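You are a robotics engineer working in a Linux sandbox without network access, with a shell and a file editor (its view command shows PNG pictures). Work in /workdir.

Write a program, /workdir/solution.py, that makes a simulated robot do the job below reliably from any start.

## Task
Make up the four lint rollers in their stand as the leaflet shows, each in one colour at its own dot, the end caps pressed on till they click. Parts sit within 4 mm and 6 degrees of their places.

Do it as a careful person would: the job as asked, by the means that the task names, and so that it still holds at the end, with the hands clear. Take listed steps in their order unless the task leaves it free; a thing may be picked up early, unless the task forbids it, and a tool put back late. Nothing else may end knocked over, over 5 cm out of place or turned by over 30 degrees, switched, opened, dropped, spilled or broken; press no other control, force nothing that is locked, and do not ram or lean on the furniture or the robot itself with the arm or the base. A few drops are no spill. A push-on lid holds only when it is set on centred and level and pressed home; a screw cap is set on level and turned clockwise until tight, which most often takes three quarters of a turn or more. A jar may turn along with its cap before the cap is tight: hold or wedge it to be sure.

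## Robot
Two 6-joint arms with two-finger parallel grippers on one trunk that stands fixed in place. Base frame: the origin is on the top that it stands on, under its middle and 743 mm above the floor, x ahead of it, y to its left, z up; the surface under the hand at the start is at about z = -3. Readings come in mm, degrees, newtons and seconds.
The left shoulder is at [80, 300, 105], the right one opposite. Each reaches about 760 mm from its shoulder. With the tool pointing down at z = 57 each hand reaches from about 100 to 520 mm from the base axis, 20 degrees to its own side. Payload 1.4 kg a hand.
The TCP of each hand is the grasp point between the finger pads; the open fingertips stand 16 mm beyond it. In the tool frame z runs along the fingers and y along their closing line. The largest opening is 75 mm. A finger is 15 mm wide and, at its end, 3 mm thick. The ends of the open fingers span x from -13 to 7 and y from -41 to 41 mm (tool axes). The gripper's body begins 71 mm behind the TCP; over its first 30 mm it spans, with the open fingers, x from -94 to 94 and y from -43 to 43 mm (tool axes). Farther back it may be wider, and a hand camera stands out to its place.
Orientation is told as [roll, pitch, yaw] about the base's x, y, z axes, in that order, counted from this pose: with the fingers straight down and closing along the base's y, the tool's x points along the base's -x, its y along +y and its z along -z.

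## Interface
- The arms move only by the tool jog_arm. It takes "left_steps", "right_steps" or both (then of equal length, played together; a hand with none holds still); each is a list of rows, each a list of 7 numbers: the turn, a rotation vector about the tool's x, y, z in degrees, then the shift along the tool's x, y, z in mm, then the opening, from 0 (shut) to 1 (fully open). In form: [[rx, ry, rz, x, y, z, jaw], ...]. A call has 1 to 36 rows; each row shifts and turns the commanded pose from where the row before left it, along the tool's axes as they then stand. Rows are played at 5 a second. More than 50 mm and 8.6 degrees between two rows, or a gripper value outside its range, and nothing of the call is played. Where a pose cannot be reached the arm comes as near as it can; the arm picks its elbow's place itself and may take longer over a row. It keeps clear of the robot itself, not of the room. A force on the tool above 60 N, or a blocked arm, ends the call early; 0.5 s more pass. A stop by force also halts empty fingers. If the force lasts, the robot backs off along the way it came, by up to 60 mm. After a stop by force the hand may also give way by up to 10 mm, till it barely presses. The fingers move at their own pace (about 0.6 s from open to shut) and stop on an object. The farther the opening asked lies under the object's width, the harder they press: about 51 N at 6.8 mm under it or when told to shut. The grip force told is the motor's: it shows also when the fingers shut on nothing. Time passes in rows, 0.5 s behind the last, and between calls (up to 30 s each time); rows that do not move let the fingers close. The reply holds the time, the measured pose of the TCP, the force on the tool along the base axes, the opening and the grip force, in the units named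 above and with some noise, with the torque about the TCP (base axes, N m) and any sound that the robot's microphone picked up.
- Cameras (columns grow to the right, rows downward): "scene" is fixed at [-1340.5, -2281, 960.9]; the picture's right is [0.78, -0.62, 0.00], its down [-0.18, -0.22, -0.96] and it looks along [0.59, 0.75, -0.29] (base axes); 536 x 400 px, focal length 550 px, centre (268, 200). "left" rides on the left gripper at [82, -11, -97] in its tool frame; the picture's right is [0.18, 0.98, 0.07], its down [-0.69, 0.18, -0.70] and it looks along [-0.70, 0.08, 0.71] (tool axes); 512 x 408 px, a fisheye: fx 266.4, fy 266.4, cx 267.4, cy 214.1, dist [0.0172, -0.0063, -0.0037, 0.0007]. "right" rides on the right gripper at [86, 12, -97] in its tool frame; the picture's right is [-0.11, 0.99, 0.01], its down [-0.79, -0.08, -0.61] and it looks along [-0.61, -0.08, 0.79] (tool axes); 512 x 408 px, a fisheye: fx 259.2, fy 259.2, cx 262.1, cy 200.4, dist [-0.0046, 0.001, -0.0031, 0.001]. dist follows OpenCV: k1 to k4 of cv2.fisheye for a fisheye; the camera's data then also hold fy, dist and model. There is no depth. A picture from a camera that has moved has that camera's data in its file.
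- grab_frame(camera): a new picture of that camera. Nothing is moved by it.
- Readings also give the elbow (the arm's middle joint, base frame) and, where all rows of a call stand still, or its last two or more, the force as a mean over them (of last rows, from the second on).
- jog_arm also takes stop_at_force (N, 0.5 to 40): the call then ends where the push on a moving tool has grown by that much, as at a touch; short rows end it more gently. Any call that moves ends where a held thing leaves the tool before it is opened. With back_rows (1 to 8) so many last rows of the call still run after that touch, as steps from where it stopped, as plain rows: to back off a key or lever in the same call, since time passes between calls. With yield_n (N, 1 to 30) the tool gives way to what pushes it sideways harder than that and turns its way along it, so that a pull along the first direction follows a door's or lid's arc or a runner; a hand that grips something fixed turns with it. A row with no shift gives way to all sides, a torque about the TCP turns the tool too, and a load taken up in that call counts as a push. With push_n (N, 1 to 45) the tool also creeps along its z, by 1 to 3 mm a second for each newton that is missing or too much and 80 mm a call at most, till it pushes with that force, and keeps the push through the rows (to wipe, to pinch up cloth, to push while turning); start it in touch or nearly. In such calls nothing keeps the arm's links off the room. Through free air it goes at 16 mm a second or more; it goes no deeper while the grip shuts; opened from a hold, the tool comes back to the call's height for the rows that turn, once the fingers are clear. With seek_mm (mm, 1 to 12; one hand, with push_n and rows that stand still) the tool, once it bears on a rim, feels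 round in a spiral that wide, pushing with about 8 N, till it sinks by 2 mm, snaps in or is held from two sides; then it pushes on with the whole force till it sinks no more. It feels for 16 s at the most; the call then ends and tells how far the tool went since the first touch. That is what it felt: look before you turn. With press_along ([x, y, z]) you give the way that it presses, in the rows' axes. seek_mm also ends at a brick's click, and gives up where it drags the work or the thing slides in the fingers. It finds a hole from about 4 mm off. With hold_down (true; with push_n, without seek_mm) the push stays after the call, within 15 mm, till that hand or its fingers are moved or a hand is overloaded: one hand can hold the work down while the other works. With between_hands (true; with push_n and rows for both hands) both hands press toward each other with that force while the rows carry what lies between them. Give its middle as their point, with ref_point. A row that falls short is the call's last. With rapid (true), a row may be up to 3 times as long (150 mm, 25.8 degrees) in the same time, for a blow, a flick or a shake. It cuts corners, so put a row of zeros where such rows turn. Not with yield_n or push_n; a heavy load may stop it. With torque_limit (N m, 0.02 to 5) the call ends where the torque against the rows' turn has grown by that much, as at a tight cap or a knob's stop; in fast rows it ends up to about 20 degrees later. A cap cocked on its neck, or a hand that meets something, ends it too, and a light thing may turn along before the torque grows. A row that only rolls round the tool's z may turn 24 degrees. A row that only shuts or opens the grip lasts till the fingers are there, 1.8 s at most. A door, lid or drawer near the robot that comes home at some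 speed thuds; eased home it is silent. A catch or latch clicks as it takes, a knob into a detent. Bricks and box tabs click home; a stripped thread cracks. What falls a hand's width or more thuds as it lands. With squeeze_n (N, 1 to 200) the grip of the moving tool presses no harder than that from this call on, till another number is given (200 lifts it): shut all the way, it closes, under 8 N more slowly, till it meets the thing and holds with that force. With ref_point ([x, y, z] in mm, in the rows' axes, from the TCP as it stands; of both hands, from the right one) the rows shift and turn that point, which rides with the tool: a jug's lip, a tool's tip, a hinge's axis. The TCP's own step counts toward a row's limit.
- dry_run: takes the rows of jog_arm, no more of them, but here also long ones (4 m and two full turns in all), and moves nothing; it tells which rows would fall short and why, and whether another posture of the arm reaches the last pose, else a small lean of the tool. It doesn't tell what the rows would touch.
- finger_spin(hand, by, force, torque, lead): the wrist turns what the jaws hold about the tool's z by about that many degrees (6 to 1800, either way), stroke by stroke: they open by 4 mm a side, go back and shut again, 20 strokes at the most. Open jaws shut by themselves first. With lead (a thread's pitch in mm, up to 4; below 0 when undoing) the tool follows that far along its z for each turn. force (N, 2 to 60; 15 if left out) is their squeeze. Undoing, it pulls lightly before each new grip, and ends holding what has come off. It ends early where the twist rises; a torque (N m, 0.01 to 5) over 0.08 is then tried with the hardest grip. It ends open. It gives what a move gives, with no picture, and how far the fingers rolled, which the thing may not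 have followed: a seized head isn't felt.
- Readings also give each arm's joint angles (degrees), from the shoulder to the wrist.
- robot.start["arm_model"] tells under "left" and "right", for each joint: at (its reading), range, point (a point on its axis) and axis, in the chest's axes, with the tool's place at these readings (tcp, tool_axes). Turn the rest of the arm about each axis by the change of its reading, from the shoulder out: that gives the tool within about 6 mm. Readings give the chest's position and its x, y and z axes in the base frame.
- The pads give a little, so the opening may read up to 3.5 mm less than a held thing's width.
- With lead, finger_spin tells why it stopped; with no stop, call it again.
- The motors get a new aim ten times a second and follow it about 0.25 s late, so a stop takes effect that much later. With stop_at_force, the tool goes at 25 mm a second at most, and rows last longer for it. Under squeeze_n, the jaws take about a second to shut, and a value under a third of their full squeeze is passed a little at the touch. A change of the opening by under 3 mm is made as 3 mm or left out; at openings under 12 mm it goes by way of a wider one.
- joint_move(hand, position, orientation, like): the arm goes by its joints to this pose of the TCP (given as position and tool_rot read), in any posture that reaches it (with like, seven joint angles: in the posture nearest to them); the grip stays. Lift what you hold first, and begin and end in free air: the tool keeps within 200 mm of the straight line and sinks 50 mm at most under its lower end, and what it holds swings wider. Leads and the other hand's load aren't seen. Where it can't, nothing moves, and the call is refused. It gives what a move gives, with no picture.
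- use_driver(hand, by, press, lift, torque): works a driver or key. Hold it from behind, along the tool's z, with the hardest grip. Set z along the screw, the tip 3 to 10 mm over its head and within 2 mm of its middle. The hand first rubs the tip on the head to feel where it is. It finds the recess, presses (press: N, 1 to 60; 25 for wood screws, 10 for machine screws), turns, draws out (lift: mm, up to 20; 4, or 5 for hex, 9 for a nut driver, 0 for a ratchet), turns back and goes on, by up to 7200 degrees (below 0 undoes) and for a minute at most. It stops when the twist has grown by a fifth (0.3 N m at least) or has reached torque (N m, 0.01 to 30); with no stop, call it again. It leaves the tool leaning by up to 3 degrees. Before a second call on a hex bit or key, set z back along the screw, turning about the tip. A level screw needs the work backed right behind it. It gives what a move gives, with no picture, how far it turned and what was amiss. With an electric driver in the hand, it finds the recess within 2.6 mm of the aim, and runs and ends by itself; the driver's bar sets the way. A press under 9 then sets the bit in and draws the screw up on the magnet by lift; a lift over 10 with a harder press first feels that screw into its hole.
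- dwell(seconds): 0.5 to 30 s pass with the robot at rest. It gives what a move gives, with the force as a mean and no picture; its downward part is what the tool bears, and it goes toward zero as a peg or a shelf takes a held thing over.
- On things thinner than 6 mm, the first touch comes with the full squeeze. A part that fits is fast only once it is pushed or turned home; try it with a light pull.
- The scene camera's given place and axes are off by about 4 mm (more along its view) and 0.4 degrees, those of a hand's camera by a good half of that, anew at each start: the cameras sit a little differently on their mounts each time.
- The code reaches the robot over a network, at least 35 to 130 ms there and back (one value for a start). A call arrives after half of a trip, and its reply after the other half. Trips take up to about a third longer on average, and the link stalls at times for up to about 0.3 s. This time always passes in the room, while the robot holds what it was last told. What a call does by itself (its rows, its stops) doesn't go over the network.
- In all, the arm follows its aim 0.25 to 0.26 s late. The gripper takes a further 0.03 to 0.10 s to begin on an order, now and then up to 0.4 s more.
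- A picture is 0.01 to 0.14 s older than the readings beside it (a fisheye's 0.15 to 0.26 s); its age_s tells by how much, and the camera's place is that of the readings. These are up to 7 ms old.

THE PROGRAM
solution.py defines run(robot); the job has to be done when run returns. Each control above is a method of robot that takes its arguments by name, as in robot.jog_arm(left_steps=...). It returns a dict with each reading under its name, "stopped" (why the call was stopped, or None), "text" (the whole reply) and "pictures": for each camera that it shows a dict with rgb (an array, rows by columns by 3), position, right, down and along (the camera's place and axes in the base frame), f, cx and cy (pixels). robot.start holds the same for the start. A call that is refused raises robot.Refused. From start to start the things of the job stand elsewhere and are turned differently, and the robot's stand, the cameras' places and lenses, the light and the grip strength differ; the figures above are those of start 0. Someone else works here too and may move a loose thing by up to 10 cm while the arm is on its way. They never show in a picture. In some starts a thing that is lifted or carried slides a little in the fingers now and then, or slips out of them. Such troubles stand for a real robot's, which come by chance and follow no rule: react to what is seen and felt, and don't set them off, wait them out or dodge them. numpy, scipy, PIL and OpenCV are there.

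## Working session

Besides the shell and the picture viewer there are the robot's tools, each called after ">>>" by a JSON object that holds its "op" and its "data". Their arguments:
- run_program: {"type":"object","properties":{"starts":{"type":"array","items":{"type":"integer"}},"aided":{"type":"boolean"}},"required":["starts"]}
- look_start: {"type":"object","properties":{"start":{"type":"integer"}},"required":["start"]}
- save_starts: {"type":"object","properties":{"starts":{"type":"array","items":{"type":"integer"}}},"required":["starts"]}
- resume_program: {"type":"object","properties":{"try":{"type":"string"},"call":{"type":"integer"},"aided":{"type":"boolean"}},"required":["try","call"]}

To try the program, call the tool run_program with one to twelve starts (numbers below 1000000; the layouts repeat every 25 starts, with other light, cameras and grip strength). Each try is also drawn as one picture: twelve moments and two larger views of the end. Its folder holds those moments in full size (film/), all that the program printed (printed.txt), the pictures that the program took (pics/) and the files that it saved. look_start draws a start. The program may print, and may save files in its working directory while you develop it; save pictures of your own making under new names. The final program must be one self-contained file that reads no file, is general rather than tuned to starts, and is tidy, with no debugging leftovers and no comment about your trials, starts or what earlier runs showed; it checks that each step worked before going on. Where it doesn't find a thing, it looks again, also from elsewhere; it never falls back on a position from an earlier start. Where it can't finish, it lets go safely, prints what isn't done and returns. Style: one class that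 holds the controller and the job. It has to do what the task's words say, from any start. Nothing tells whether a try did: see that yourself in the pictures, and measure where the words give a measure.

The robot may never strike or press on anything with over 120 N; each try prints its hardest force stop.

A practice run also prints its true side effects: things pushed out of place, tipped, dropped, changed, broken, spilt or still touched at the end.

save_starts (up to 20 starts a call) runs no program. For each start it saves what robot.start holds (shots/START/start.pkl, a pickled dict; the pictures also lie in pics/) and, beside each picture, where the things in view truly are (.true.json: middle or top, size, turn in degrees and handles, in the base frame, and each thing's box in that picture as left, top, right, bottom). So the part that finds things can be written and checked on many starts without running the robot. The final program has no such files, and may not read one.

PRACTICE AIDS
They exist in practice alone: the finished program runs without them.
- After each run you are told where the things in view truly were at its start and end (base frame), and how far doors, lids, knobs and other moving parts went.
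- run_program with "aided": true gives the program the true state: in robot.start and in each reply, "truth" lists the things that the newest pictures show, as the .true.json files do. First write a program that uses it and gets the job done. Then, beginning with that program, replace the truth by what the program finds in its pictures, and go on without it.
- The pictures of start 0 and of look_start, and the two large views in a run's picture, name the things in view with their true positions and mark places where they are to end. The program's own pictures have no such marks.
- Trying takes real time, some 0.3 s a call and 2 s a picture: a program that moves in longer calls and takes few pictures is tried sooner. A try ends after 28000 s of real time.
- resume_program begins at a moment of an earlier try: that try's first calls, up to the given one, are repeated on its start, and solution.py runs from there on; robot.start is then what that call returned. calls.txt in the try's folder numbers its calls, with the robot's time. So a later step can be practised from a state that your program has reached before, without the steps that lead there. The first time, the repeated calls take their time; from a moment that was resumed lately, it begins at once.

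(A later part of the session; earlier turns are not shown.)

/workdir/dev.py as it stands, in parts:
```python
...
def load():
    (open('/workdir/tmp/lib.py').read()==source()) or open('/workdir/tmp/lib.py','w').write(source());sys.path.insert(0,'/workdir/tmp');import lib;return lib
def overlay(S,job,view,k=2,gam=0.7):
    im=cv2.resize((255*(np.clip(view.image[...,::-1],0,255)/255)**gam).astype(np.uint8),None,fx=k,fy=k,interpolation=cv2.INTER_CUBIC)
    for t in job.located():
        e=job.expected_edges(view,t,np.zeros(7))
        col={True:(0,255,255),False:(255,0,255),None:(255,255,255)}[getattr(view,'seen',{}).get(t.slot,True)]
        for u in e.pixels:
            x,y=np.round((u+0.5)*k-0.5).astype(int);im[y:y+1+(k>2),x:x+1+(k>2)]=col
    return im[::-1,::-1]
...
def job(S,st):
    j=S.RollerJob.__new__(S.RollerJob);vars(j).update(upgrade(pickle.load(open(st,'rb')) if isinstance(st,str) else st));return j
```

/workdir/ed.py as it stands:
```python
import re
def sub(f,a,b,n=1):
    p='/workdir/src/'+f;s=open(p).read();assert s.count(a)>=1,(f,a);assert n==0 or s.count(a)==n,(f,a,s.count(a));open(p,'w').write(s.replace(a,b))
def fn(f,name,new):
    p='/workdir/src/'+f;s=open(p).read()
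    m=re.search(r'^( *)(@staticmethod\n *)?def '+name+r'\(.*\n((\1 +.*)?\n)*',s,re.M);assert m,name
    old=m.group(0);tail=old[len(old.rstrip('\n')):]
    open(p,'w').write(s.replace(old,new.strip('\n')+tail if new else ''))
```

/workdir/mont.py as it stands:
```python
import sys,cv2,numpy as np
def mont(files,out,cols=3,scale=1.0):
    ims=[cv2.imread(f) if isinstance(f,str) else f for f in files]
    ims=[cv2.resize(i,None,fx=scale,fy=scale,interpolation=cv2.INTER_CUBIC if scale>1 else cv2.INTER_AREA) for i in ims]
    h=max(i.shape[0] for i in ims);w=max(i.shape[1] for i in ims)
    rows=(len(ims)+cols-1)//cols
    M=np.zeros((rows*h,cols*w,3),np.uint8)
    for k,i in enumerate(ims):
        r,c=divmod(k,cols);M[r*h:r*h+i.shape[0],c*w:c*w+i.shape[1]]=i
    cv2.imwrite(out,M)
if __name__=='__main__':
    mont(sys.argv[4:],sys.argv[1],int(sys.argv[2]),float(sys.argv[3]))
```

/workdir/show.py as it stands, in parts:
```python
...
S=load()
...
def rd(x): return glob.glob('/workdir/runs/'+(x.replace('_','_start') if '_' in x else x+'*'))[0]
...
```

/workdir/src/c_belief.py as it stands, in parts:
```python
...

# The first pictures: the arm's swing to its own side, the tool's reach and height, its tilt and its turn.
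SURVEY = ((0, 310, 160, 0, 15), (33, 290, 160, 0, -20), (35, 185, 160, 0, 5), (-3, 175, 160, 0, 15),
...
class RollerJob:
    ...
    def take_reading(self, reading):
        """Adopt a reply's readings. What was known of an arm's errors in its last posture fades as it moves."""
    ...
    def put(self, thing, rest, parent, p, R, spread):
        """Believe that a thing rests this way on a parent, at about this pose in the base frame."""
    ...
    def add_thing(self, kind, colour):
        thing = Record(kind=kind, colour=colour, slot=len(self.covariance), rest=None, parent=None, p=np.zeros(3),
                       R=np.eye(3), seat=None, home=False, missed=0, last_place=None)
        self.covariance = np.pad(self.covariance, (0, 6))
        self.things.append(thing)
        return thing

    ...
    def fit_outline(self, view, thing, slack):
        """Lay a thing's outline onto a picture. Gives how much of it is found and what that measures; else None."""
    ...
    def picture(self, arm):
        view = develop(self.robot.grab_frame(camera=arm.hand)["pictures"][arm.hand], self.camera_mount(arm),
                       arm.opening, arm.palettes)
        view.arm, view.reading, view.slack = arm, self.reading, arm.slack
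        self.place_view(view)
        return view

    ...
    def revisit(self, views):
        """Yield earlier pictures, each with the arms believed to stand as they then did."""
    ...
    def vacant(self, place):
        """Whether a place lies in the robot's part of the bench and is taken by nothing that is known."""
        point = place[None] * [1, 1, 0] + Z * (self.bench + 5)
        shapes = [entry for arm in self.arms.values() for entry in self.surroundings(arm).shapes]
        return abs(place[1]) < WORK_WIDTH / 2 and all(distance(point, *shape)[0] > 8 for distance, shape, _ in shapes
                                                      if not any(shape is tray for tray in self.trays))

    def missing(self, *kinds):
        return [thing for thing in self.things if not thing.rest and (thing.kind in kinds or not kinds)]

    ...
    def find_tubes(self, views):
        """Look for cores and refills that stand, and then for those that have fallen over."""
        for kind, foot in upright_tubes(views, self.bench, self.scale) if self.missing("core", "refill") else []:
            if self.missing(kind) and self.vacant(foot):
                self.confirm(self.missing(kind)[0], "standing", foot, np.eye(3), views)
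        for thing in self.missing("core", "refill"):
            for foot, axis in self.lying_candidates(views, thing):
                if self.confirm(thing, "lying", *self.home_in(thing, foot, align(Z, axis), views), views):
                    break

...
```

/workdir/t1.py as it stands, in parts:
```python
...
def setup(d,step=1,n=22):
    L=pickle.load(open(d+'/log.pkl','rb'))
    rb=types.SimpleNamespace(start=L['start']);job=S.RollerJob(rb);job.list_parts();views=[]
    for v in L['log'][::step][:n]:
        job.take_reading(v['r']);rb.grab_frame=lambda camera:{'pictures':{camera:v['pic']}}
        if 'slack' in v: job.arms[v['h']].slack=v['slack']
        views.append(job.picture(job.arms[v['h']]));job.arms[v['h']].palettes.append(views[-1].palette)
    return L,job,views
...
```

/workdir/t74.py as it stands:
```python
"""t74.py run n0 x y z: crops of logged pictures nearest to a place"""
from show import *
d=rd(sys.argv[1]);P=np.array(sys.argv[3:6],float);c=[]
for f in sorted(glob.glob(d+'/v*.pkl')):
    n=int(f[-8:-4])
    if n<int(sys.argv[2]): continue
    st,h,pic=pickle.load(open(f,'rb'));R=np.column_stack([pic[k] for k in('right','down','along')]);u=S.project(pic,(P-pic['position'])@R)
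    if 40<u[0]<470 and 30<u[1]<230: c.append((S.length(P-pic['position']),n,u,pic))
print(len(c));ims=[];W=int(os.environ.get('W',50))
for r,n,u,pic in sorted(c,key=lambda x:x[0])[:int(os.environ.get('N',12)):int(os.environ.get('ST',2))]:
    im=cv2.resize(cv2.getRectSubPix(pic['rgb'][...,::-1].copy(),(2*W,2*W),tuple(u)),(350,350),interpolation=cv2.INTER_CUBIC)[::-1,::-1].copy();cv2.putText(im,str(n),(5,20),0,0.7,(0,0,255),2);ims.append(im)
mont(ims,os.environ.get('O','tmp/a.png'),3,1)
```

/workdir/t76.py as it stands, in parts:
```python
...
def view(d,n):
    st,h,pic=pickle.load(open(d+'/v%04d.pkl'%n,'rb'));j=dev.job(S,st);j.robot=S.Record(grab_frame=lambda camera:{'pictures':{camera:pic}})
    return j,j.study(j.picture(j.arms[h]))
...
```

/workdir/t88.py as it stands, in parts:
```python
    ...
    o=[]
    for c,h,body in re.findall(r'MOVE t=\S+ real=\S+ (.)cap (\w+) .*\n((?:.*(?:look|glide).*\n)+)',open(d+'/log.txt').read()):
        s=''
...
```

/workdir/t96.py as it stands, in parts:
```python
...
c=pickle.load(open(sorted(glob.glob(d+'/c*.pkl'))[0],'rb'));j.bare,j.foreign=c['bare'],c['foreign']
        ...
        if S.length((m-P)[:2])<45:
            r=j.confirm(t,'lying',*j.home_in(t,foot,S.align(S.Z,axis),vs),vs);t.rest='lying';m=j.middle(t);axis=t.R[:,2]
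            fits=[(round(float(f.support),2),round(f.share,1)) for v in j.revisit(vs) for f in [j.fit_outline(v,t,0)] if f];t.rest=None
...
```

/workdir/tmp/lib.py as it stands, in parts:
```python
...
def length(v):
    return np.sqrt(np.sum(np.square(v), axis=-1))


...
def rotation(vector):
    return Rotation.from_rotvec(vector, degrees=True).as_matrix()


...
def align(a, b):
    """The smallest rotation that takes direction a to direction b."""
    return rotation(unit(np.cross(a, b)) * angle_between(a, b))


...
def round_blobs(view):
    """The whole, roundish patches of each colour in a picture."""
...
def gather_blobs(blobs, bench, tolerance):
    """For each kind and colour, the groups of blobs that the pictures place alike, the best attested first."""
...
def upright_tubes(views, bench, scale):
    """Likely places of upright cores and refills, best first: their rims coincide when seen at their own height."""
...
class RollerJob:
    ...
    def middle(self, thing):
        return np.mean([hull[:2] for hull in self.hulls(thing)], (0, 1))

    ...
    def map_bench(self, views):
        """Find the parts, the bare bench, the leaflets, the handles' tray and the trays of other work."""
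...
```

```bash
cd /workdir && export OMP_NUM_THREADS=1; cat > e1.py <<'EOF'
from ed import *
fn('c_belief.py','home_in','''
    def home_in(self, thing, pose, views):
        """Of the poses near a guess that single pictures suggest for a lying part, the one that fits them all best."""
        def fits(pose, spread):
            self.put(thing, "lying", None, *pose, spread)
            return list(filter(None, [self.fit_outline(view, thing, 0) for view in self.revisit(nearest)]))

        nearest = sorted(views, key=lambda view: length(view.p - pose[0]))[:5]
        for _ in range(2):
            poses = []
            for fit in fits(pose, [8, 8, 4, 5, 5, 7]):
                H, miss, noise = fit.measurement
                step = (self.covariance @ H.T @ np.linalg.solve(H @ self.covariance @ H.T + noise, miss))[thing.slot:]
                if fit.support > 0.55 and fit.share > 0.3:
                    poses.append((pose[0] + step[:3], rotation(step[3:6]) @ pose[1]))
            if not poses:
                break
            pose = max(poses + [pose], key=lambda pose: sum(fit.support * fit.share for fit in fits(pose, np.ones(6))))
        return pose
''')
sub('c_belief.py','self.home_in(thing, foot, align(Z, axis), views)','self.home_in(thing, (foot, align(Z, axis)), views)')
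EOF
python e1.py; python -c "import dev;dev.load()"; sed -i 's/j.home_in(t,foot,S.align(S.Z,axis),vs)/j.home_in(t,(foot,S.align(S.Z,axis)),vs)/' t96.py
cat > t98.py <<'EOF'
"""t98.py runs : at each FOUND line replay the last five pictures: tube finds (true) and finds of imaginary tubes (false)"""
from show import *
import re
for run in sys.argv[1:]:
    d=rd(run);c=pickle.load(open(sorted(glob.glob(d+'/c*.pkl'))[0],'rb'));fs=sorted(glob.glob(d+'/v*.pkl'))
    for line in open(d+'/log.txt'):
        if ' FOUND (' not in line or 'None' in line: continue
        n=int(line.split()[0]);use=[f for f in fs if n-22<=int(f[-8:-4])<=n][-5:]
        L=[pickle.load(open(f,'rb')) for f in use];L=[l for l in L if not any(a.held for a in l[0]['arms'].values())]
        if not L: continue
        j=job(S,L[-1][0]);j.bare,j.foreign=c['bare'],c.get('foreign',j.foreign);j.study_=j.study;views=[]
        for st,h,pic in L:
            j.take_reading(st['reading']);j.arms[h].slack=st['arms'][h].slack;j.robot=S.Record(grab_frame=lambda camera:{'pictures':{camera:pic}});views.append(j.picture(j.arms[h]))
        real=j.missing('core','refill');t0=time.time();j.find_tubes(views);dt=time.time()-t0
        if real: print(run,line.strip().replace('array','')[:90],'=>',*[(t.rest,*([str((j.middle(t)-S.Z*j.bench).round()),str(t.R[:,2])] if t.rest else [])) for t in real],'%.1fs'%dt,flush=True)
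        if j.missing('core','refill'): continue
        fake=[j.add_thing(k,'grey') for k in('core','refill')];t0=time.time();j.find_tubes(views);dt=time.time()-t0
        for t in fake:
            if t.rest: print('   FALSE',run,n,t.kind,t.rest,j.middle(t).round(),t.R[:,2],[(round(float(f.support),2),round(f.share,1)) for v in j.revisit(views) for f in [j.fit_outline(v,t,0)] if f],'%.1fs'%dt,flush=True)
EOF
timeout 560 python t98.py 032_26 032_29 032_32 032_81 > tmp/o1 2>&1 & timeout 560 python t98.py 032_33 032_35 032_38 032_30 > tmp/o2 2>&1; wait; cat tmp/o1 tmp/o2
```

```text
032_26 654 FOUND ('gcore0', 'lying', ([385., 138.,  20.]), ([-0.56,  0.83, -0.08])) => ('lying', '[385. 138.  16.]', '[-0.59  0.81 -0.01]') 3.0s
032_26 716 FOUND ('gcore2', 'lying', ([ 2., 77., 20.]), ([-0.77,  0.64,  0.02])) => ('lying', '[ 1. 77. 22.]', '[-0.77  0.64  0.06]') 3.2s
032_26 974 FOUND ('grefill2', 'lying', ([307., 109.,  24.]), ([-0.64,  0.77, -0.01])) => (None,) ('lying', '[310. 107.  22.]', '[-0.64  0.77 -0.02]') 4.8s
032_26 1332 FOUND ('grefill1', 'lying', ([489., 238.,  27.]), ([-0.31,  0.95,  0.01])) => ('lying', '[482. 237.  37.]', '[-0.4   0.91  0.08]') ('lying', '[314. 310.  48.]', '[0.67 0.57 0.48]') ('lying', '[362. 348.  25.]', '[-0.59  0.81  0.  ]') (None,) 6.5s
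032_26 1406 FOUND ('grefill2', 'lying', ([328., 116.,  23.]), ([-0.64,  0.76, -0.  ])) => (None,) ('lying', '[327. 115.  23.]', '[-0.65  0.76  0.  ]') ('lying', '[313. 309.  48.]', '[0.65 0.57 0.5 ]') (None,) 6.9s
032_26 1487 FOUND ('ocap', 'lying', ([ 365., -193.,   21.]), ([ 0.11, -0.99, -0.1 ])) => (None,) ('lying', '[313. 310.  48.]', '[0.66 0.56 0.5 ]') (None,) 5.0s
032_26 1541 FOUND ('rcap', 'lying', ([331.,  71.,   8.]), ([-0., -0., -1.])) => (None,) (None,) (None,) 5.8s
032_29 680 FOUND ('gcore2', 'lying', ([219., 224.,  17.]), ([-0.99,  0.17,  0.01])) => ('lying', '[217. 224.  18.]', '[-0.98  0.19 -0.04]') 3.6s
032_29 750 FOUND ('gcore0', 'lying', ([445., 330.,  18.]), ([0.57, 0.82, 0.04])) => ('lying', '[443. 330.  20.]', '[ 0.62  0.78 -0.04]') 4.3s
032_29 1215 FOUND ('grefill2', 'standing', ([426., -35.,  49.]), ([-0., -0.,  1.])) => ('lying', '[694. 204.  17.]', '[0.6  0.8  0.03]') ('standing', '[426. -36.  49.]', '[0. 0. 1.]') 4.1s
   FALSE 032_29 1215 core lying [131. 418.  27.] [ 0.99  0.12 -0.06] [(0.88, 0.7)] 5.3s
032_29 1239 FOUND ('grefill3', 'standing', ([612.,  73.,  49.]), ([-0., -0.,  1.])) => ('lying', '[701. 205.  14.]', '[0.57 0.82 0.02]') ('standing', '[612.  72.  49.]', '[0. 0. 1.]') 2.5s
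032_29 1394 FOUND ('rcap', 'lying', ([386., -98.,  20.]), ([-0.87, -0.5 ,  0.  ])) => (None,) 3.2s
032_29 1425 FOUND ('gcap', 'lying', ([ 454., -117.,   16.]), ([0.03, 0.51, 0.86])) => (None,) 3.2s
032_29 1521 FOUND ('ocap', 'lying', ([ 472., -118.,   21.]), ([-0.7 ,  0.71,  0.  ])) => ('lying', '[701. 205.  16.]', '[ 0.61  0.8  -0.01]') 3.7s
032_29 1557 FOUND ('rcap', 'lying', ([ 378., -121.,    8.]), ([ 0.01,  0.01, -1.  ])) => (None,) 3.6s
032_32 102 FOUND ('gcore1', 'standing', ([141., 227.,  45.]), ([ 0., -0.,  1.])) => ('standing', '[140. 228.  45.]', '[0. 0. 1.]') 0.4s
032_32 752 FOUND ('gcore0', 'lying', ([462., 282.,  17.]), ([-0.91,  0.42, -0.01])) => ('lying', '[464. 279.  14.]', '[-0.91  0.41 -0.03]') 2.9s
032_32 864 FOUND ('gcore1', 'lying', ([351., -90.,  13.]), ([0.81, 0.58, 0.04])) => ('lying', '[351. -90.  13.]', '[0.82 0.57 0.04]') 3.0s
032_32 1000 FOUND ('grefill3', 'lying', ([444., 173.,  21.]), ([-0.99,  0.12, -0.03])) => ('lying', '[443. 173.  22.]', '[-0.99  0.17 -0.02]') 1.5s
032_32 1037 FOUND ('grefill0', 'lying', ([323., -74.,  21.]), ([0.99, 0.14, 0.04])) => ('lying', '[324. -71.  19.]', '[ 0.99  0.14 -0.05]') 2.0s
032_81 273 FOUND ('rhandle', 'lying', ([ 342., -446.,   18.]), ([ 0.75,  0.66, -0.1 ])) => (None,) 0.9s
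032_81 475 FOUND ('bhandle', 'lying', ([ 259., -361.,   15.]), ([ 0.99, -0.13, -0.  ])) => (None,) 0.8s
032_81 755 FOUND ('gcore3', 'standing', ([99.,  4., 47.]), ([ 0., -0.,  1.])) => ('standing', '[98.  2. 47.]', '[0. 0. 1.]') ('standing', '[524.  52.  48.]', '[0. 0. 1.]') 0.5s
032_81 1077 FOUND ('gring', 'standing', ([ 409., -112.,    5.]), ([-0., -0.,  1.])) => ('standing', '[524.  50.  48.]', '[0. 0. 1.]') 0.3s
032_81 1152 FOUND ('rring', 'lying', ([ 369., -121.,   15.]), ([ 0.52, -0.07,  0.85])) => ('standing', '[524.  48.  48.]', '[0. 0. 1.]') 0.4s
   FALSE 032_81 1152 core lying [161. 325.  27.] [-1.    0.06  0.  ] [(0.95, 0.7)] 3.5s
032_81 1261 FOUND ('gcore1', 'standing', ([518.,  43.,  47.]), ([ 0., -0.,  1.])) => ('lying', '[151. 220.  14.]', '[-0.28  0.96  0.06]') ('standing', '[526.  50.  48.]', '[0. 0. 1.]') 2.8s
032_81 1342 FOUND ('gcore0', 'lying', ([152., 215.,  20.]), ([-0.27,  0.96,  0.04])) => ('lying', '[154. 218.  16.]', '[-0.28  0.96  0.04]') (None,) 4.4s
032_81 1421 FOUND ('gcore3', 'standing', ([554.,  42.,  47.]), ([0., 0., 1.])) => ('standing', '[554.  42.  47.]', '[0. 0. 1.]') (None,) 2.1s
032_81 1554 FOUND ('gcore1', 'lying', ([96., 11., 17.]), ([0.75, 0.66, 0.01])) => ('lying', '[95. 12. 16.]', '[0.76 0.65 0.01]') ('standing', '[516.  42.  48.]', '[0. 0. 1.]') 3.1s
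   FALSE 032_81 1554 core lying [  19. -108.   12.] [ 0.19  0.98 -0.01] [(0.77, 0.7), (0.76, 0.6), (0.78, 1.0)] 3.6s
032_81 1676 FOUND ('gcore3', 'lying', ([  19., -108.,   16.]), ([0.19, 0.98, 0.  ])) => ('lying', '[  19. -108.   16.]', '[0.19 0.98 0.  ]') ('standing', '[520.  36.  48.]', '[0. 0. 1.]') 2.5s
032_81 1749 FOUND ('grefill3', 'lying', ([ 376., -169.,   21.]), ([-0.26,  0.97, -0.01])) => ('lying', '[ 379. -171.   18.]', '[-0.26  0.97 -0.03]') (None,) 2.2s
032_81 1774 FOUND ('grefill2', 'standing', ([518.,  37.,  48.]), ([-0., -0.,  1.])) => ('standing', '[518.  36.  48.]', '[0. 0. 1.]') (None,) 1.5s
032_81 1817 FOUND ('gcap', 'standing', ([317., -92.,   8.]), ([0., 0., 1.])) => ('lying', '[ 312. -186.   22.]', '[0.02 1.   0.03]') 1.6s
   FALSE 032_81 1817 refill lying [ 384. -109.   22.] [-0.53  0.85  0.01] [(0.63, 0.8), (0.89, 0.6), (0.81, 0.6), (0.83, 0.9)] 4.9s
032_81 1848 FOUND ('grefill3', 'lying', ([ 312., -188.,   22.]), ([ 0.03,  1.  , -0.02])) ('grefi => ('lying', '[ 311. -187.   24.]', '[ 0.03  1.   -0.01]') ('lying', '[ 385. -108.   25.]', '[-0.53  0.84  0.  ]') (None,) 3.4s
032_81 2006 FOUND ('ocap', 'standing', ([262., -96.,   8.]), ([0., 0., 1.])) => ('standing', '[168. 186.  48.]', '[0. 0. 1.]') 0.3s
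032_81 2039 FOUND ('gcap', 'standing', ([ 309., -142.,    8.]), ([-0., -0.,  1.])) => (None,) 1.1s
032_81 2127 FOUND ('bcap', 'standing', ([ 391., -184.,    8.]), ([-0., -0.,  1.])) => (None,) 1.1s
032_33 626 FOUND ('gcore2', 'lying', ([395., 170.,  22.]), ([0.95, 0.31, 0.05])) => ('lying', '[402. 170.  20.]', '[ 0.96  0.26 -0.04]') 3.4s
032_33 654 FOUND ('gcore0', 'lying', ([ 478., -116.,   18.]), ([-0.45,  0.89,  0.01])) => ('lying', '[ 478. -115.   17.]', '[-0.43  0.9  -0.03]') 3.2s
032_33 722 FOUND ('gcore3', 'lying', ([ 356., -202.,   17.]), ([-0.01,  1.  ,  0.01])) => ('lying', '[ 356. -206.   18.]', '[0. 1. 0.]') 3.0s
032_33 1130 FOUND ('grefill2', 'standing', ([ 161., -172.,   50.]), ([0., 0., 1.])) => ('standing', '[ 160. -174.   50.]', '[0. 0. 1.]') ('lying', '[ 476. -107.   20.]', '[-0.97  0.24 -0.02]') 1.9s
032_33 1306 FOUND ('gcap', 'lying', ([ 410., -148.,    8.]), ([ 0.02,  0.03, -1.  ])) => ('lying', '[ 472. -104.   24.]', '[-0.96  0.26 -0.01]') 2.3s
032_33 1333 FOUND ('bcap', 'standing', ([ 482., -168.,    8.]), ([-0., -0.,  1.])) => ('lying', '[ 474. -103.   21.]', '[-0.97  0.26 -0.01]') 1.4s
032_33 1368 FOUND ('rcap', 'standing', ([ 348., -254.,    8.]), ([-0., -0.,  1.])) => (None,) 1.3s
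032_33 1484 FOUND ('rcap', 'lying', ([123.,  -9.,   8.]), ([ 0.  , -0.01, -1.  ])) => (None,) 2.7s
   FALSE 032_35 501 refill lying [150. 423.  14.] [ 0.98  0.18 -0.05] [(0.41, 1.0), (0.76, 0.8), (0.97, 0.6)] 6.0s
   FALSE 032_35 599 core lying [-71. 185.   6.] [ 0.97  0.18 -0.18] [(0.62, 0.5), (0.62, 1.0)] 3.9s
032_35 780 FOUND ('gcore1', 'lying', ([399.,  61.,  18.]), ([0.89, 0.46, 0.01])) => ('lying', '[400.  60.  18.]', '[0.87 0.5  0.  ]') 3.4s
032_35 1185 FOUND ('grefill2', 'standing', ([314., 225.,  49.]), ([-0., -0.,  1.])) => ('lying', '[524. 210.  18.]', '[1. 0. 0.]') ('standing', '[314. 224.  49.]', '[0. 0. 1.]') 3.5s
032_35 1256 FOUND ('grefill1', 'lying', ([414., 120.,  21.]), ([ 0.11,  0.99, -0.02])) => ('lying', '[529. 209.  18.]', '[ 1.   -0.03 -0.01]') ('lying', '[408. 121.  26.]', '[0.11 0.99 0.01]') 4.7s
032_35 1329 FOUND ('ocap', 'lying', ([ 371., -219.,    8.]), ([ 0.02,  0.02, -1.  ])) => ('lying', '[524. 194.  18.]', '[-0.98  0.21  0.  ]') 3.6s
032_35 1363 FOUND ('rcap', 'lying', ([481., -24.,   7.]), ([ 0.02,  0.02, -1.  ])) => ('lying', '[529. 211.  20.]', '[ 1.   -0.01 -0.04]') 3.9s
032_35 1393 FOUND ('gcap', 'lying', ([ 500., -210.,   20.]), ([ 0.45,  0.43, -0.79])) => (None,) 3.1s
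032_38 600 FOUND ('gcore1', 'lying', ([345., -58.,  17.]), ([ 0.45,  0.89, -0.02])) => ('lying', '[344. -58.  18.]', '[ 0.45  0.89 -0.03]') 3.0s
032_38 673 FOUND ('gcore3', 'lying', ([249., -33.,  17.]), ([-0.26,  0.97,  0.02])) => ('lying', '[249. -33.  19.]', '[-0.25  0.97 -0.03]') 3.4s
   FALSE 032_38 673 core lying [388. -90.  17.] [-0.59  0.81  0.  ] [(0.77, 0.8), (0.83, 0.2), (0.91, 0.8), (0.98, 0.6)] 4.2s
032_38 701 FOUND ('gcore2', 'lying', ([294., -32.,  17.]), ([ 0.31,  0.95, -0.  ])) ('gcore1', 'l => ('lying', '[292. -31.  18.]', '[ 0.3   0.95 -0.03]') ('lying', '[412. -90.  17.]', '[-0.09  1.   -0.01]') 4.7s
032_38 769 FOUND ('gcore1', 'lying', ([411., -89.,  18.]), ([-0.08,  1.  , -0.01])) => ('lying', '[410. -89.  18.]', '[-0.1   0.99  0.02]') 2.9s
032_38 923 FOUND ('grefill2', 'lying', ([ 323., -137.,   23.]), ([0.91, 0.42, 0.  ])) => ('lying', '[ 322. -136.   23.]', '[0.91 0.41 0.  ]') 2.5s
032_38 949 FOUND ('grefill1', 'standing', ([622., 150.,  49.]), ([-0., -0.,  1.])) => ('standing', '[622. 150.  49.]', '[0. 0. 1.]') 0.4s
032_38 976 FOUND ('grefill0', 'standing', ([249., 114.,  49.]), ([ 0., -0.,  1.])) => ('standing', '[250. 114.  49.]', '[0. 0. 1.]') 0.4s
032_38 1047 FOUND ('grefill3', 'lying', ([520., 132.,  23.]), ([-0.8,  0.6, -0. ])) => ('lying', '[521. 132.  22.]', '[-0.8   0.6  -0.01]') 1.7s
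```

```bash
cd /workdir && export OMP_NUM_THREADS=1; cat t81.py t1.py | head -60; W=70 N=12 ST=2 timeout 200 python - <<'EOF'
import sys,os
src=open('t74.py').read().replace("if n<int(sys.argv[2]): continue","if n>236: continue")
sys.argv=['x','032_81','0','524','50','50'];exec(src)
EOF
```

```text
from t1 import *
from show import rd
for a in sys.argv[1:]:
    L,j,views=setup(rd(a));j.map_bench(views);wrong=[0,0];n=[0,0];sup=[]
    for t in j.located():
        if t.kind in S.DISCS:
            k=t.kind=='cap';sup.append((round(float(np.median([f.support for v in j.revisit(sorted(views,key=lambda v:S.length(v.p-t.p))[:8]) for f in [j.fit_outline(v,t,0)] if f and f.share>.5])),2),t.colour+t.kind,t.rest[0]))
            for v in j.revisit(views):
                for b in vars(v).setdefault('b',None) or vars(v).update(b=S.round_blobs(v)) or v.b:
                    if b.colour==t.colour and S.length(S.pixels_of(v,j.middle(t))-b.centre)<5 and S.unit(t.p-v.p)[2]<-.42: n[k]+=1;wrong[k]+=int(b.holed==k)
    print(a,'wrong',wrong,'of',n,sorted(sup)[:2],'missing',[(x.kind,x.colour) for x in j.things if not x.rest],flush=True)
from dev import *
from mont import mont
S=load()
def setup(d,step=1,n=22):
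    L=pickle.load(open(d+'/log.pkl','rb'))
    rb=types.SimpleNamespace(start=L['start']);job=S.RollerJob(rb);job.list_parts();views=[]
    for v in L['log'][::step][:n]:
        job.take_reading(v['r']);rb.grab_frame=lambda camera:{'pictures':{camera:v['pic']}}
        if 'slack' in v: job.arms[v['h']].slack=v['slack']
        views.append(job.picture(job.arms[v['h']]));job.arms[v['h']].palettes.append(views[-1].palette)
    return L,job,views
if __name__=='__main__':
  for d in sys.argv[1:]:
    t=time.time();L,job,views=setup(d)
    job.map_bench(views);print(d,'%.0fs bench %.1f scale %.3f'%(time.time()-t,job.bench,job.scale),[(x.kind,x.colour) for x in job.things if not x.rest])
    if 'truth' not in L['start']: continue
    e=np.array([d for n,d in compare(S,job,L['start']['truth'])]);ok=abs(e).max(1)<20
    print('  err mean',e[ok].mean(0),'sd',e[ok].std(0),'missed',[t['centre'] for t,k in zip(L['start']['truth'],ok) if not k])
    print('  boxes',*[np.r_[(b[0]-b[1]@(b[2]*[1,1,1]))[:2],(b[0]-b[1]@(b[2]*[1,-1,1]))[:2]].astype(int) for b in job.boxes])
  mont([overlay(S,job,v,1) for v in job.revisit(views)],'tmp/a.png',5,0.78)
11
```

View /workdir/tmp/a.png

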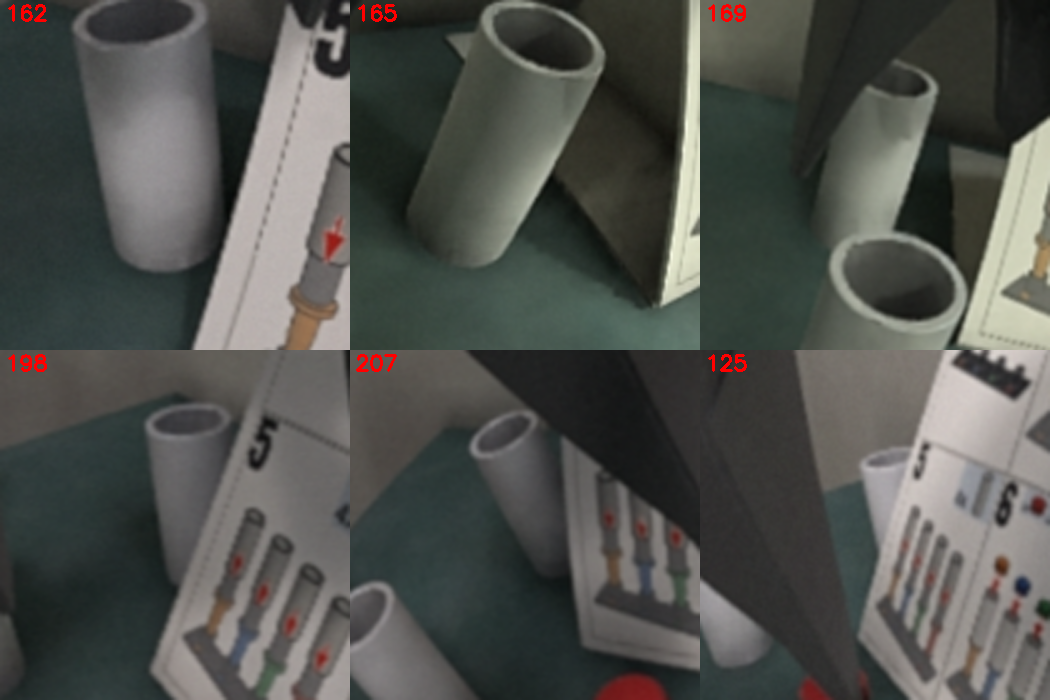

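```bash
cd /workdir && export OMP_NUM_THREADS=1; cat > t99.py <<'EOF'
from t1 import *
from show import rd
L,j,views=setup(rd(sys.argv[1]))
conf=j.confirm
def confirm(th,rest,p,R,vs):
    r=conf(th,rest,p,R,vs)
    if th.colour=='grey':
        keep=th.rest;th.rest=rest;print('    try',th.kind,rest,p.round(),r,[(round(float(f.support),2),round(f.share,1)) for v in j.revisit(sorted(vs,key=lambda v:S.length(v.p-p))[:8]) for f in [j.fit_outline(v,th,0)] if f]);th.rest=keep
    return r
j.confirm=confirm
j.map_bench(views);print(j.scale,j.bench,[(x.kind,x.colour) for x in j.missing()])
print([(k,p[:2].round().tolist(),j.vacant(p)) for k,p in S.upright_tubes(views,j.bench,j.scale)])
g=S.gather_blobs([b for v in j.revisit(views) for b in S.round_blobs(v)],j.bench,12)
for k in g:
    if k[0]=='dot': print(k,[(x.place.round().tolist(),len(x.blobs)) for x in g[k]])
print('  boxes',*[np.r_[(b[0]-b[1]@(b[2]*[1,1,1]))[:2],(b[0]-b[1]@(b[2]*[1,-1,1]))[:2]].astype(int) for b in j.boxes])
mont([overlay(S,j,v,1) for v in j.revisit(views)],'tmp/a.png',5,0.7)
EOF
timeout 300 python t99.py 032_81; V=1 timeout 250 python t78.py 032_81 150 refill grey 9
```

```text
    try core standing [410. 188.  -3.] True [(0.85, 1.0), (0.62, 1.0), (0.93, 1.0), (0.9, 1.0), (0.85, 1.0), (0.91, 0.4), (0.95, 1.0)]
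    try refill standing [376.  50.  -3.] True [(0.93, 1.0), (0.81, 1.0), (0.99, 1.0), (0.95, 0.3), (0.85, 1.0), (0.96, 1.0)]
    try refill standing [290.  50.  -3.] True [(0.95, 0.4), (0.91, 1.0), (0.99, 0.7), (0.96, 0.8), (0.97, 1.0), (0.95, 1.0)]
    try core standing [ 150. -280.   -3.] False [(0.46, 1.0), (0.41, 1.0)]
    try core standing [508.  46.  -3.] True [(0.7, 1.0), (0.7, 1.0), (0.74, 0.3), (0.78, 0.7), (0.91, 0.2)]
    try core standing [ 740. -540.   -3.] False [(0.35, 1.0), (0.41, 1.0)]
    try core standing [122. 550.  -3.] False [(0.23, 0.8), (0.32, 1.0), (0.37, 1.0)]
    try core standing [198.  32.  -3.] True [(0.9, 1.0), (0.85, 1.0), (0.77, 1.0), (0.85, 0.4), (0.6, 1.0), (0.66, 0.5), (0.81, 0.8)]
    try core standing [ 768. -142.   -3.] False [(0.44, 1.0), (0.25, 1.0), (0.27, 1.0), (0.42, 1.0), (0.35, 1.0)]
    try core standing [176. 120.  -3.] True [(0.72, 0.9), (0.61, 1.0), (0.7, 1.0), (0.77, 1.0), (0.49, 1.0)]
    try refill standing [ 80. 146.  -3.] True [(0.94, 1.0), (0.81, 1.0), (1.0, 0.3), (1.0, 0.1)]
    try refill lying [ 164. -338.   22.] False [(1.0, 0.4), (0.52, 1.0), (0.43, 1.0)]
    try refill lying [ 191. -144.   21.] False [(0.55, 0.8), (0.38, 1.0), (0.94, 0.6), (0.39, 1.0), (0.43, 1.0), (0.37, 1.0)]
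    try refill lying [ 492. -435.   21.] False [(0.45, 0.5), (0.12, 0.8), (0.28, 1.0), (0.29, 1.0), (0.4, 1.0), (0.21, 1.0)]
0.9457736427014357 -3.757928522725511 [('stand', 'black'), ('refill', 'grey')]
[('core', [198.0, 28.0], False), ('core', [98.0, 4.0], True), ('refill', [76.0, 142.0], False), ('core', [414.0, 188.0], False), ('refill', [292.0, 52.0], False), ('core', [176.0, 116.0], False), ('refill', [380.0, 50.0], False), ('refill', [526.0, 48.0], False), ('core', [478.0, -262.0], False), ('core', [482.0, -238.0], False), ('core', [160.0, -790.0], np.False_), ('core', [120.0, -786.0], np.False_), ('core', [280.0, 56.0], False), ('core', [6.0, -16.0], False), ('core', [78.0, -218.0], False), ('core', [516.0, 40.0], False), ('core', [76.0, 156.0], False), ('core', [772.0, -314.0], False), ('core', [468.0, -148.0], False), ('core', [752.0, -480.0], False), ('core', [118.0, 550.0], True), ('core', [370.0, 44.0], False), ('core', [34.0, 536.0], True), ('core', [496.0, -6.0], False), ('core', [772.0, -378.0], False), ('core', [748.0, -548.0], False), ('core', [730.0, -374.0], False), ('core', [64.0, 484.0], True), ('core', [474.0, -130.0], False), ('core', [742.0, -216.0], False), ('core', [302.0, 42.0], False), ('core', [150.0, -282.0], True), ('core', [174.0, -174.0], True), ('core', [764.0, -520.0], False), ('core', [462.0, -184.0], False), ('core', [122.0, 534.0], True), ('core', [64.0, 138.0], False), ('core', [468.0, -166.0], False), ('core', [534.0, -448.0], False), ('core', [636.0, -534.0], False), ('core', [118.0, 468.0], True), ('core', [614.0, -478.0], True), ('core', [486.0, -40.0], False), ('core', [112.0, 348.0], False), ('core', [534.0, -412.0], False), ('core', [536.0, -378.0], False), ('core', [652.0, -408.0], False), ('core', [758.0, -180.0], False),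 ('core', [440.0, -792.0], np.False_), ('core', [362.0, 456.0], True), ('core', [266.0, 492.0], True), ('core', [150.0, -168.0], True), ('core', [654.0, -548.0], False), ('core', [454.0, -728.0], np.False_), ('core', [108.0, 614.0], True), ('core', [764.0, -108.0], False), ('core', [572.0, -460.0], True), ('core', [524.0, -16.0], False), ('core', [144.0, -264.0], True), ('core', [686.0, -264.0], False), ('core', [364.0, -766.0], np.False_), ('core', [758.0, -144.0], False), ('core', [104.0, 632.0], np.False_), ('core', [76.0, 172.0], False), ('core', [516.0, -122.0], False), ('core', [412.0, -116.0], True), ('core', [714.0, -50.0], False), ('core', [170.0, -134.0], True), ('core', [544.0, -218.0], False), ('core', [734.0, -342.0], False), ('core', [408.0, -182.0], True), ('core', [62.0, 420.0], True), ('core', [460.0, -202.0], False), ('core', [716.0, -408.0], False), ('core', [244.0, 598.0], True), ('core', [40.0, -232.0], False), ('core', [692.0, -550.0], False), ('core', [666.0, -382.0], False), ('core', [492.0, -666.0], np.False_), ('core', [556.0, -488.0], True), ('core', [728.0, -78.0], False), ('core', [408.0, -166.0], True), ('core', [708.0, -4.0], False), ('core', [680.0, -354.0], False), ('core', [378.0, -724.0], np.False_), ('core', [-14.0, -2.0], False), ('core', [466.0, -22.0], False), ('core', [156.0, 412.0], True), ('core', [778.0, -142.0], False), ('core', [410.0, -310.0], True), ('core', [624.0, -454.0], False), ('core', [548.0, -196.0], False), ('core', [382.0, -796.0], np.False_), ('core', [298.0, 462.0], True), ('core', [390.0, -706.0], np.False_), ('core', [678.0, -64.0], False), ('core', [156.0, -186.0], True), ('core', [556.0, -60.0], False), ('core', [214.0, 548.0], True), ('core', [414.0, -82.0], False), ('core', [644.0, -332.0], False), ('core',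 [630.0, -358.0], False), ('core', [776.0, -454.0], True), ('core', [392.0, 188.0], False), ('core', [618.0, -382.0], True), ('core', [-30.0, -16.0], False), ('core', [110.0, 324.0], False), ('core', [400.0, -680.0], np.False_), ('core', [202.0, 8.0], False), ('core', [742.0, -312.0], False), ('core', [610.0, -542.0], True), ('core', [172.0, 628.0], np.False_), ('core', [188.0, 460.0], True), ('core', [116.0, 572.0], True), ('core', [550.0, -6.0], False), ('core', [404.0, -776.0], np.False_), ('core', [298.0, 480.0], True), ('core', [418.0, -714.0], np.False_), ('core', [426.0, -678.0], np.False_), ('core', [470.0, -70.0], False), ('core', [74.0, 362.0], False), ('core', [402.0, -240.0], True), ('core', [-16.0, 298.0], True), ('refill', [120.0, -794.0], np.False_), ('core', [778.0, -178.0], False), ('core', [156.0, 480.0], True), ('core', [748.0, -248.0], False), ('core', [556.0, -260.0], False), ('core', [264.0, 596.0], True), ('core', [428.0, -140.0], True), ('core', [556.0, 42.0], True), ('core', [100.0, 518.0], True), ('core', [450.0, -74.0], False), ('core', [550.0, -174.0], False), ('core', [228.0, 458.0], True), ('core', [456.0, -766.0], np.False_), ('core', [754.0, -64.0], False), ('core', [-38.0, 300.0], True), ('core', [458.0, -672.0], np.False_), ('core', [42.0, 464.0], True), ('core', [132.0, 390.0], True), ('core', [538.0, -324.0], False), ('core', [516.0, -96.0], False), ('core', [450.0, -56.0], False), ('core', [90.0, 210.0], False), ('core', [752.0, -408.0], False), ('core', [410.0, -132.0], True), ('core', [-16.0, 20.0], False), ('core', [542.0, -114.0], False), ('core', [640.0, -572.0], False), ('core', [578.0, -174.0], False), ('core', [-44.0, 384.0], True)]
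('dot', 'blue') [([151.0, -144.0, 6.0], 5), ([569.0, -259.0, 6.0], 1), ([520.0, -397.0, 6.0], 1), ([655.0, -138.0, 6.0], 1)]
('dot', 'orange') [([163.0, -69.0, 6.0], 5), ([578.0, -229.0, 6.0], 1), ([517.0, -315.0, 6.0], 1), ([521.0, -370.0, 6.0], 1), ([653.0, -173.0, 6.0], 1)]
('dot', 'green') [([138.0, -219.0, 6.0], 4), ([517.0, -424.0, 6.0], 1), ([658.0, -104.0, 6.0], 1)]
('dot', 'red') [([511.0, -399.0, 6.0], 1), ([515.0, -451.0, 6.0], 1), ([530.0, -420.0, 6.0], 1)]
  boxes [ 379 -932  395 -725] [ 418 -434  452    0] [ 588 -943  700  648]
0152 0.6s
    try standing [360.  78.  -3.] [0. 0. 1.] False [0.4]
    try standing [102.  32.  -3.] [0. 0. 1.] False [0.28]
    try standing [ 88. 178.  -3.] [0. 0. 1.] False [0.3]
    try standing [276.  84.  -3.] [0. 0. 1.] False [0.34]
    try lying [  12. -162.   19.] [1. 0. 0.] False [0.44]
    try lying [  85. -144.   19.] [0.1  0.99 0.  ] False [0.42]
    try lying [  86. -166.   19.] [0. 1. 0.] False [0.43]
0155 1.1s
    try standing [418.  24.  -3.] [0. 0. 1.] False [0.32]
    try standing [276.  84.  -3.] [0. 0. 1.] False [0.34, 0.26]
    try standing [434.  10.  -3.] [0. 0. 1.] False [0.31, 0.29]
    try standing [498.  66.  -3.] [0. 0. 1.] False [0.47]
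    try standing [402.   6.  -3.] [0. 0. 1.] False [0.54, 0.6]
    try lying [  10. -165.   19.] [0.99 0.1  0.  ] False [0.56, 0.65]
    try lying [  81. -114.   19.] [0.1  0.99 0.  ] False [0.33, 0.36]
    try lying [  76. -137.   19.] [0.21 0.98 0.  ] False [0.38, 0.39]
0158 1.9s
    try standing [276.  84.  -3.] [0. 0. 1.] False [0.33, 0.27]
    try lying [  10. -165.   19.] [0.99 0.1  0.  ] False [0.58, 0.65]
    try lying [  81. -114.   19.] [0.1  0.99 0.  ] False [0.35, 0.36]
    try lying [  76. -137.   19.] [0.21 0.98 0.  ] False [0.38, 0.41]
0162 1.8s
    try standing [276.  84.  -3.] [0. 0. 1.] False [0.32, 0.27]
    try lying [  10. -165.   19.] [0.99 0.1  0.  ] False [0.58, 0.65]
    try lying [  81. -114.   19.] [0.1  0.99 0.  ] False [0.33, 0.36]
    try lying [  76. -135.   19.] [0.21 0.98 0.  ] False [0.37, 0.4]
0165 2.0s
    try lying [  10. -165.   19.] [0.99 0.1  0.  ] False [0.56, 0.65]
    try lying [  80. -117.   19.] [0.21 0.98 0.  ] False [0.34, 0.39]
    try lying [  76. -135.   19.] [0.21 0.98 0.  ] False [0.35, 0.4]
0169 1.9s
    try lying [  78. -117.   19.] [0.21 0.98 0.  ] False [0.37]
    try lying [196. 311.  19.] [0.59 0.81 0.  ] False [0.1]
    try lying [642. 319.  19.] [-0.99  0.1   0.  ] False [0.22, 0.22, 0.23]
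0173 2.2s
    try lying [124. 330.  28.] [ 0.99  0.1  -0.08] False [0.57]
    try lying [-108.  336.   19.] [1. 0. 0.] False []
    try lying [551. 321.  22.] [ 1.   -0.07  0.  ] False [0.22, 0.21, 0.22]
0176 2.6s
    try lying [112. 305.  19.] [0.21 0.98 0.  ] False [0.08]
    try lying [252. 421.  19.] [-0.99  0.1   0.  ] False [0.19, 0.32]
    try lying [-108.  336.   19.] [1. 0. 0.] False []
0179 1.7s
```

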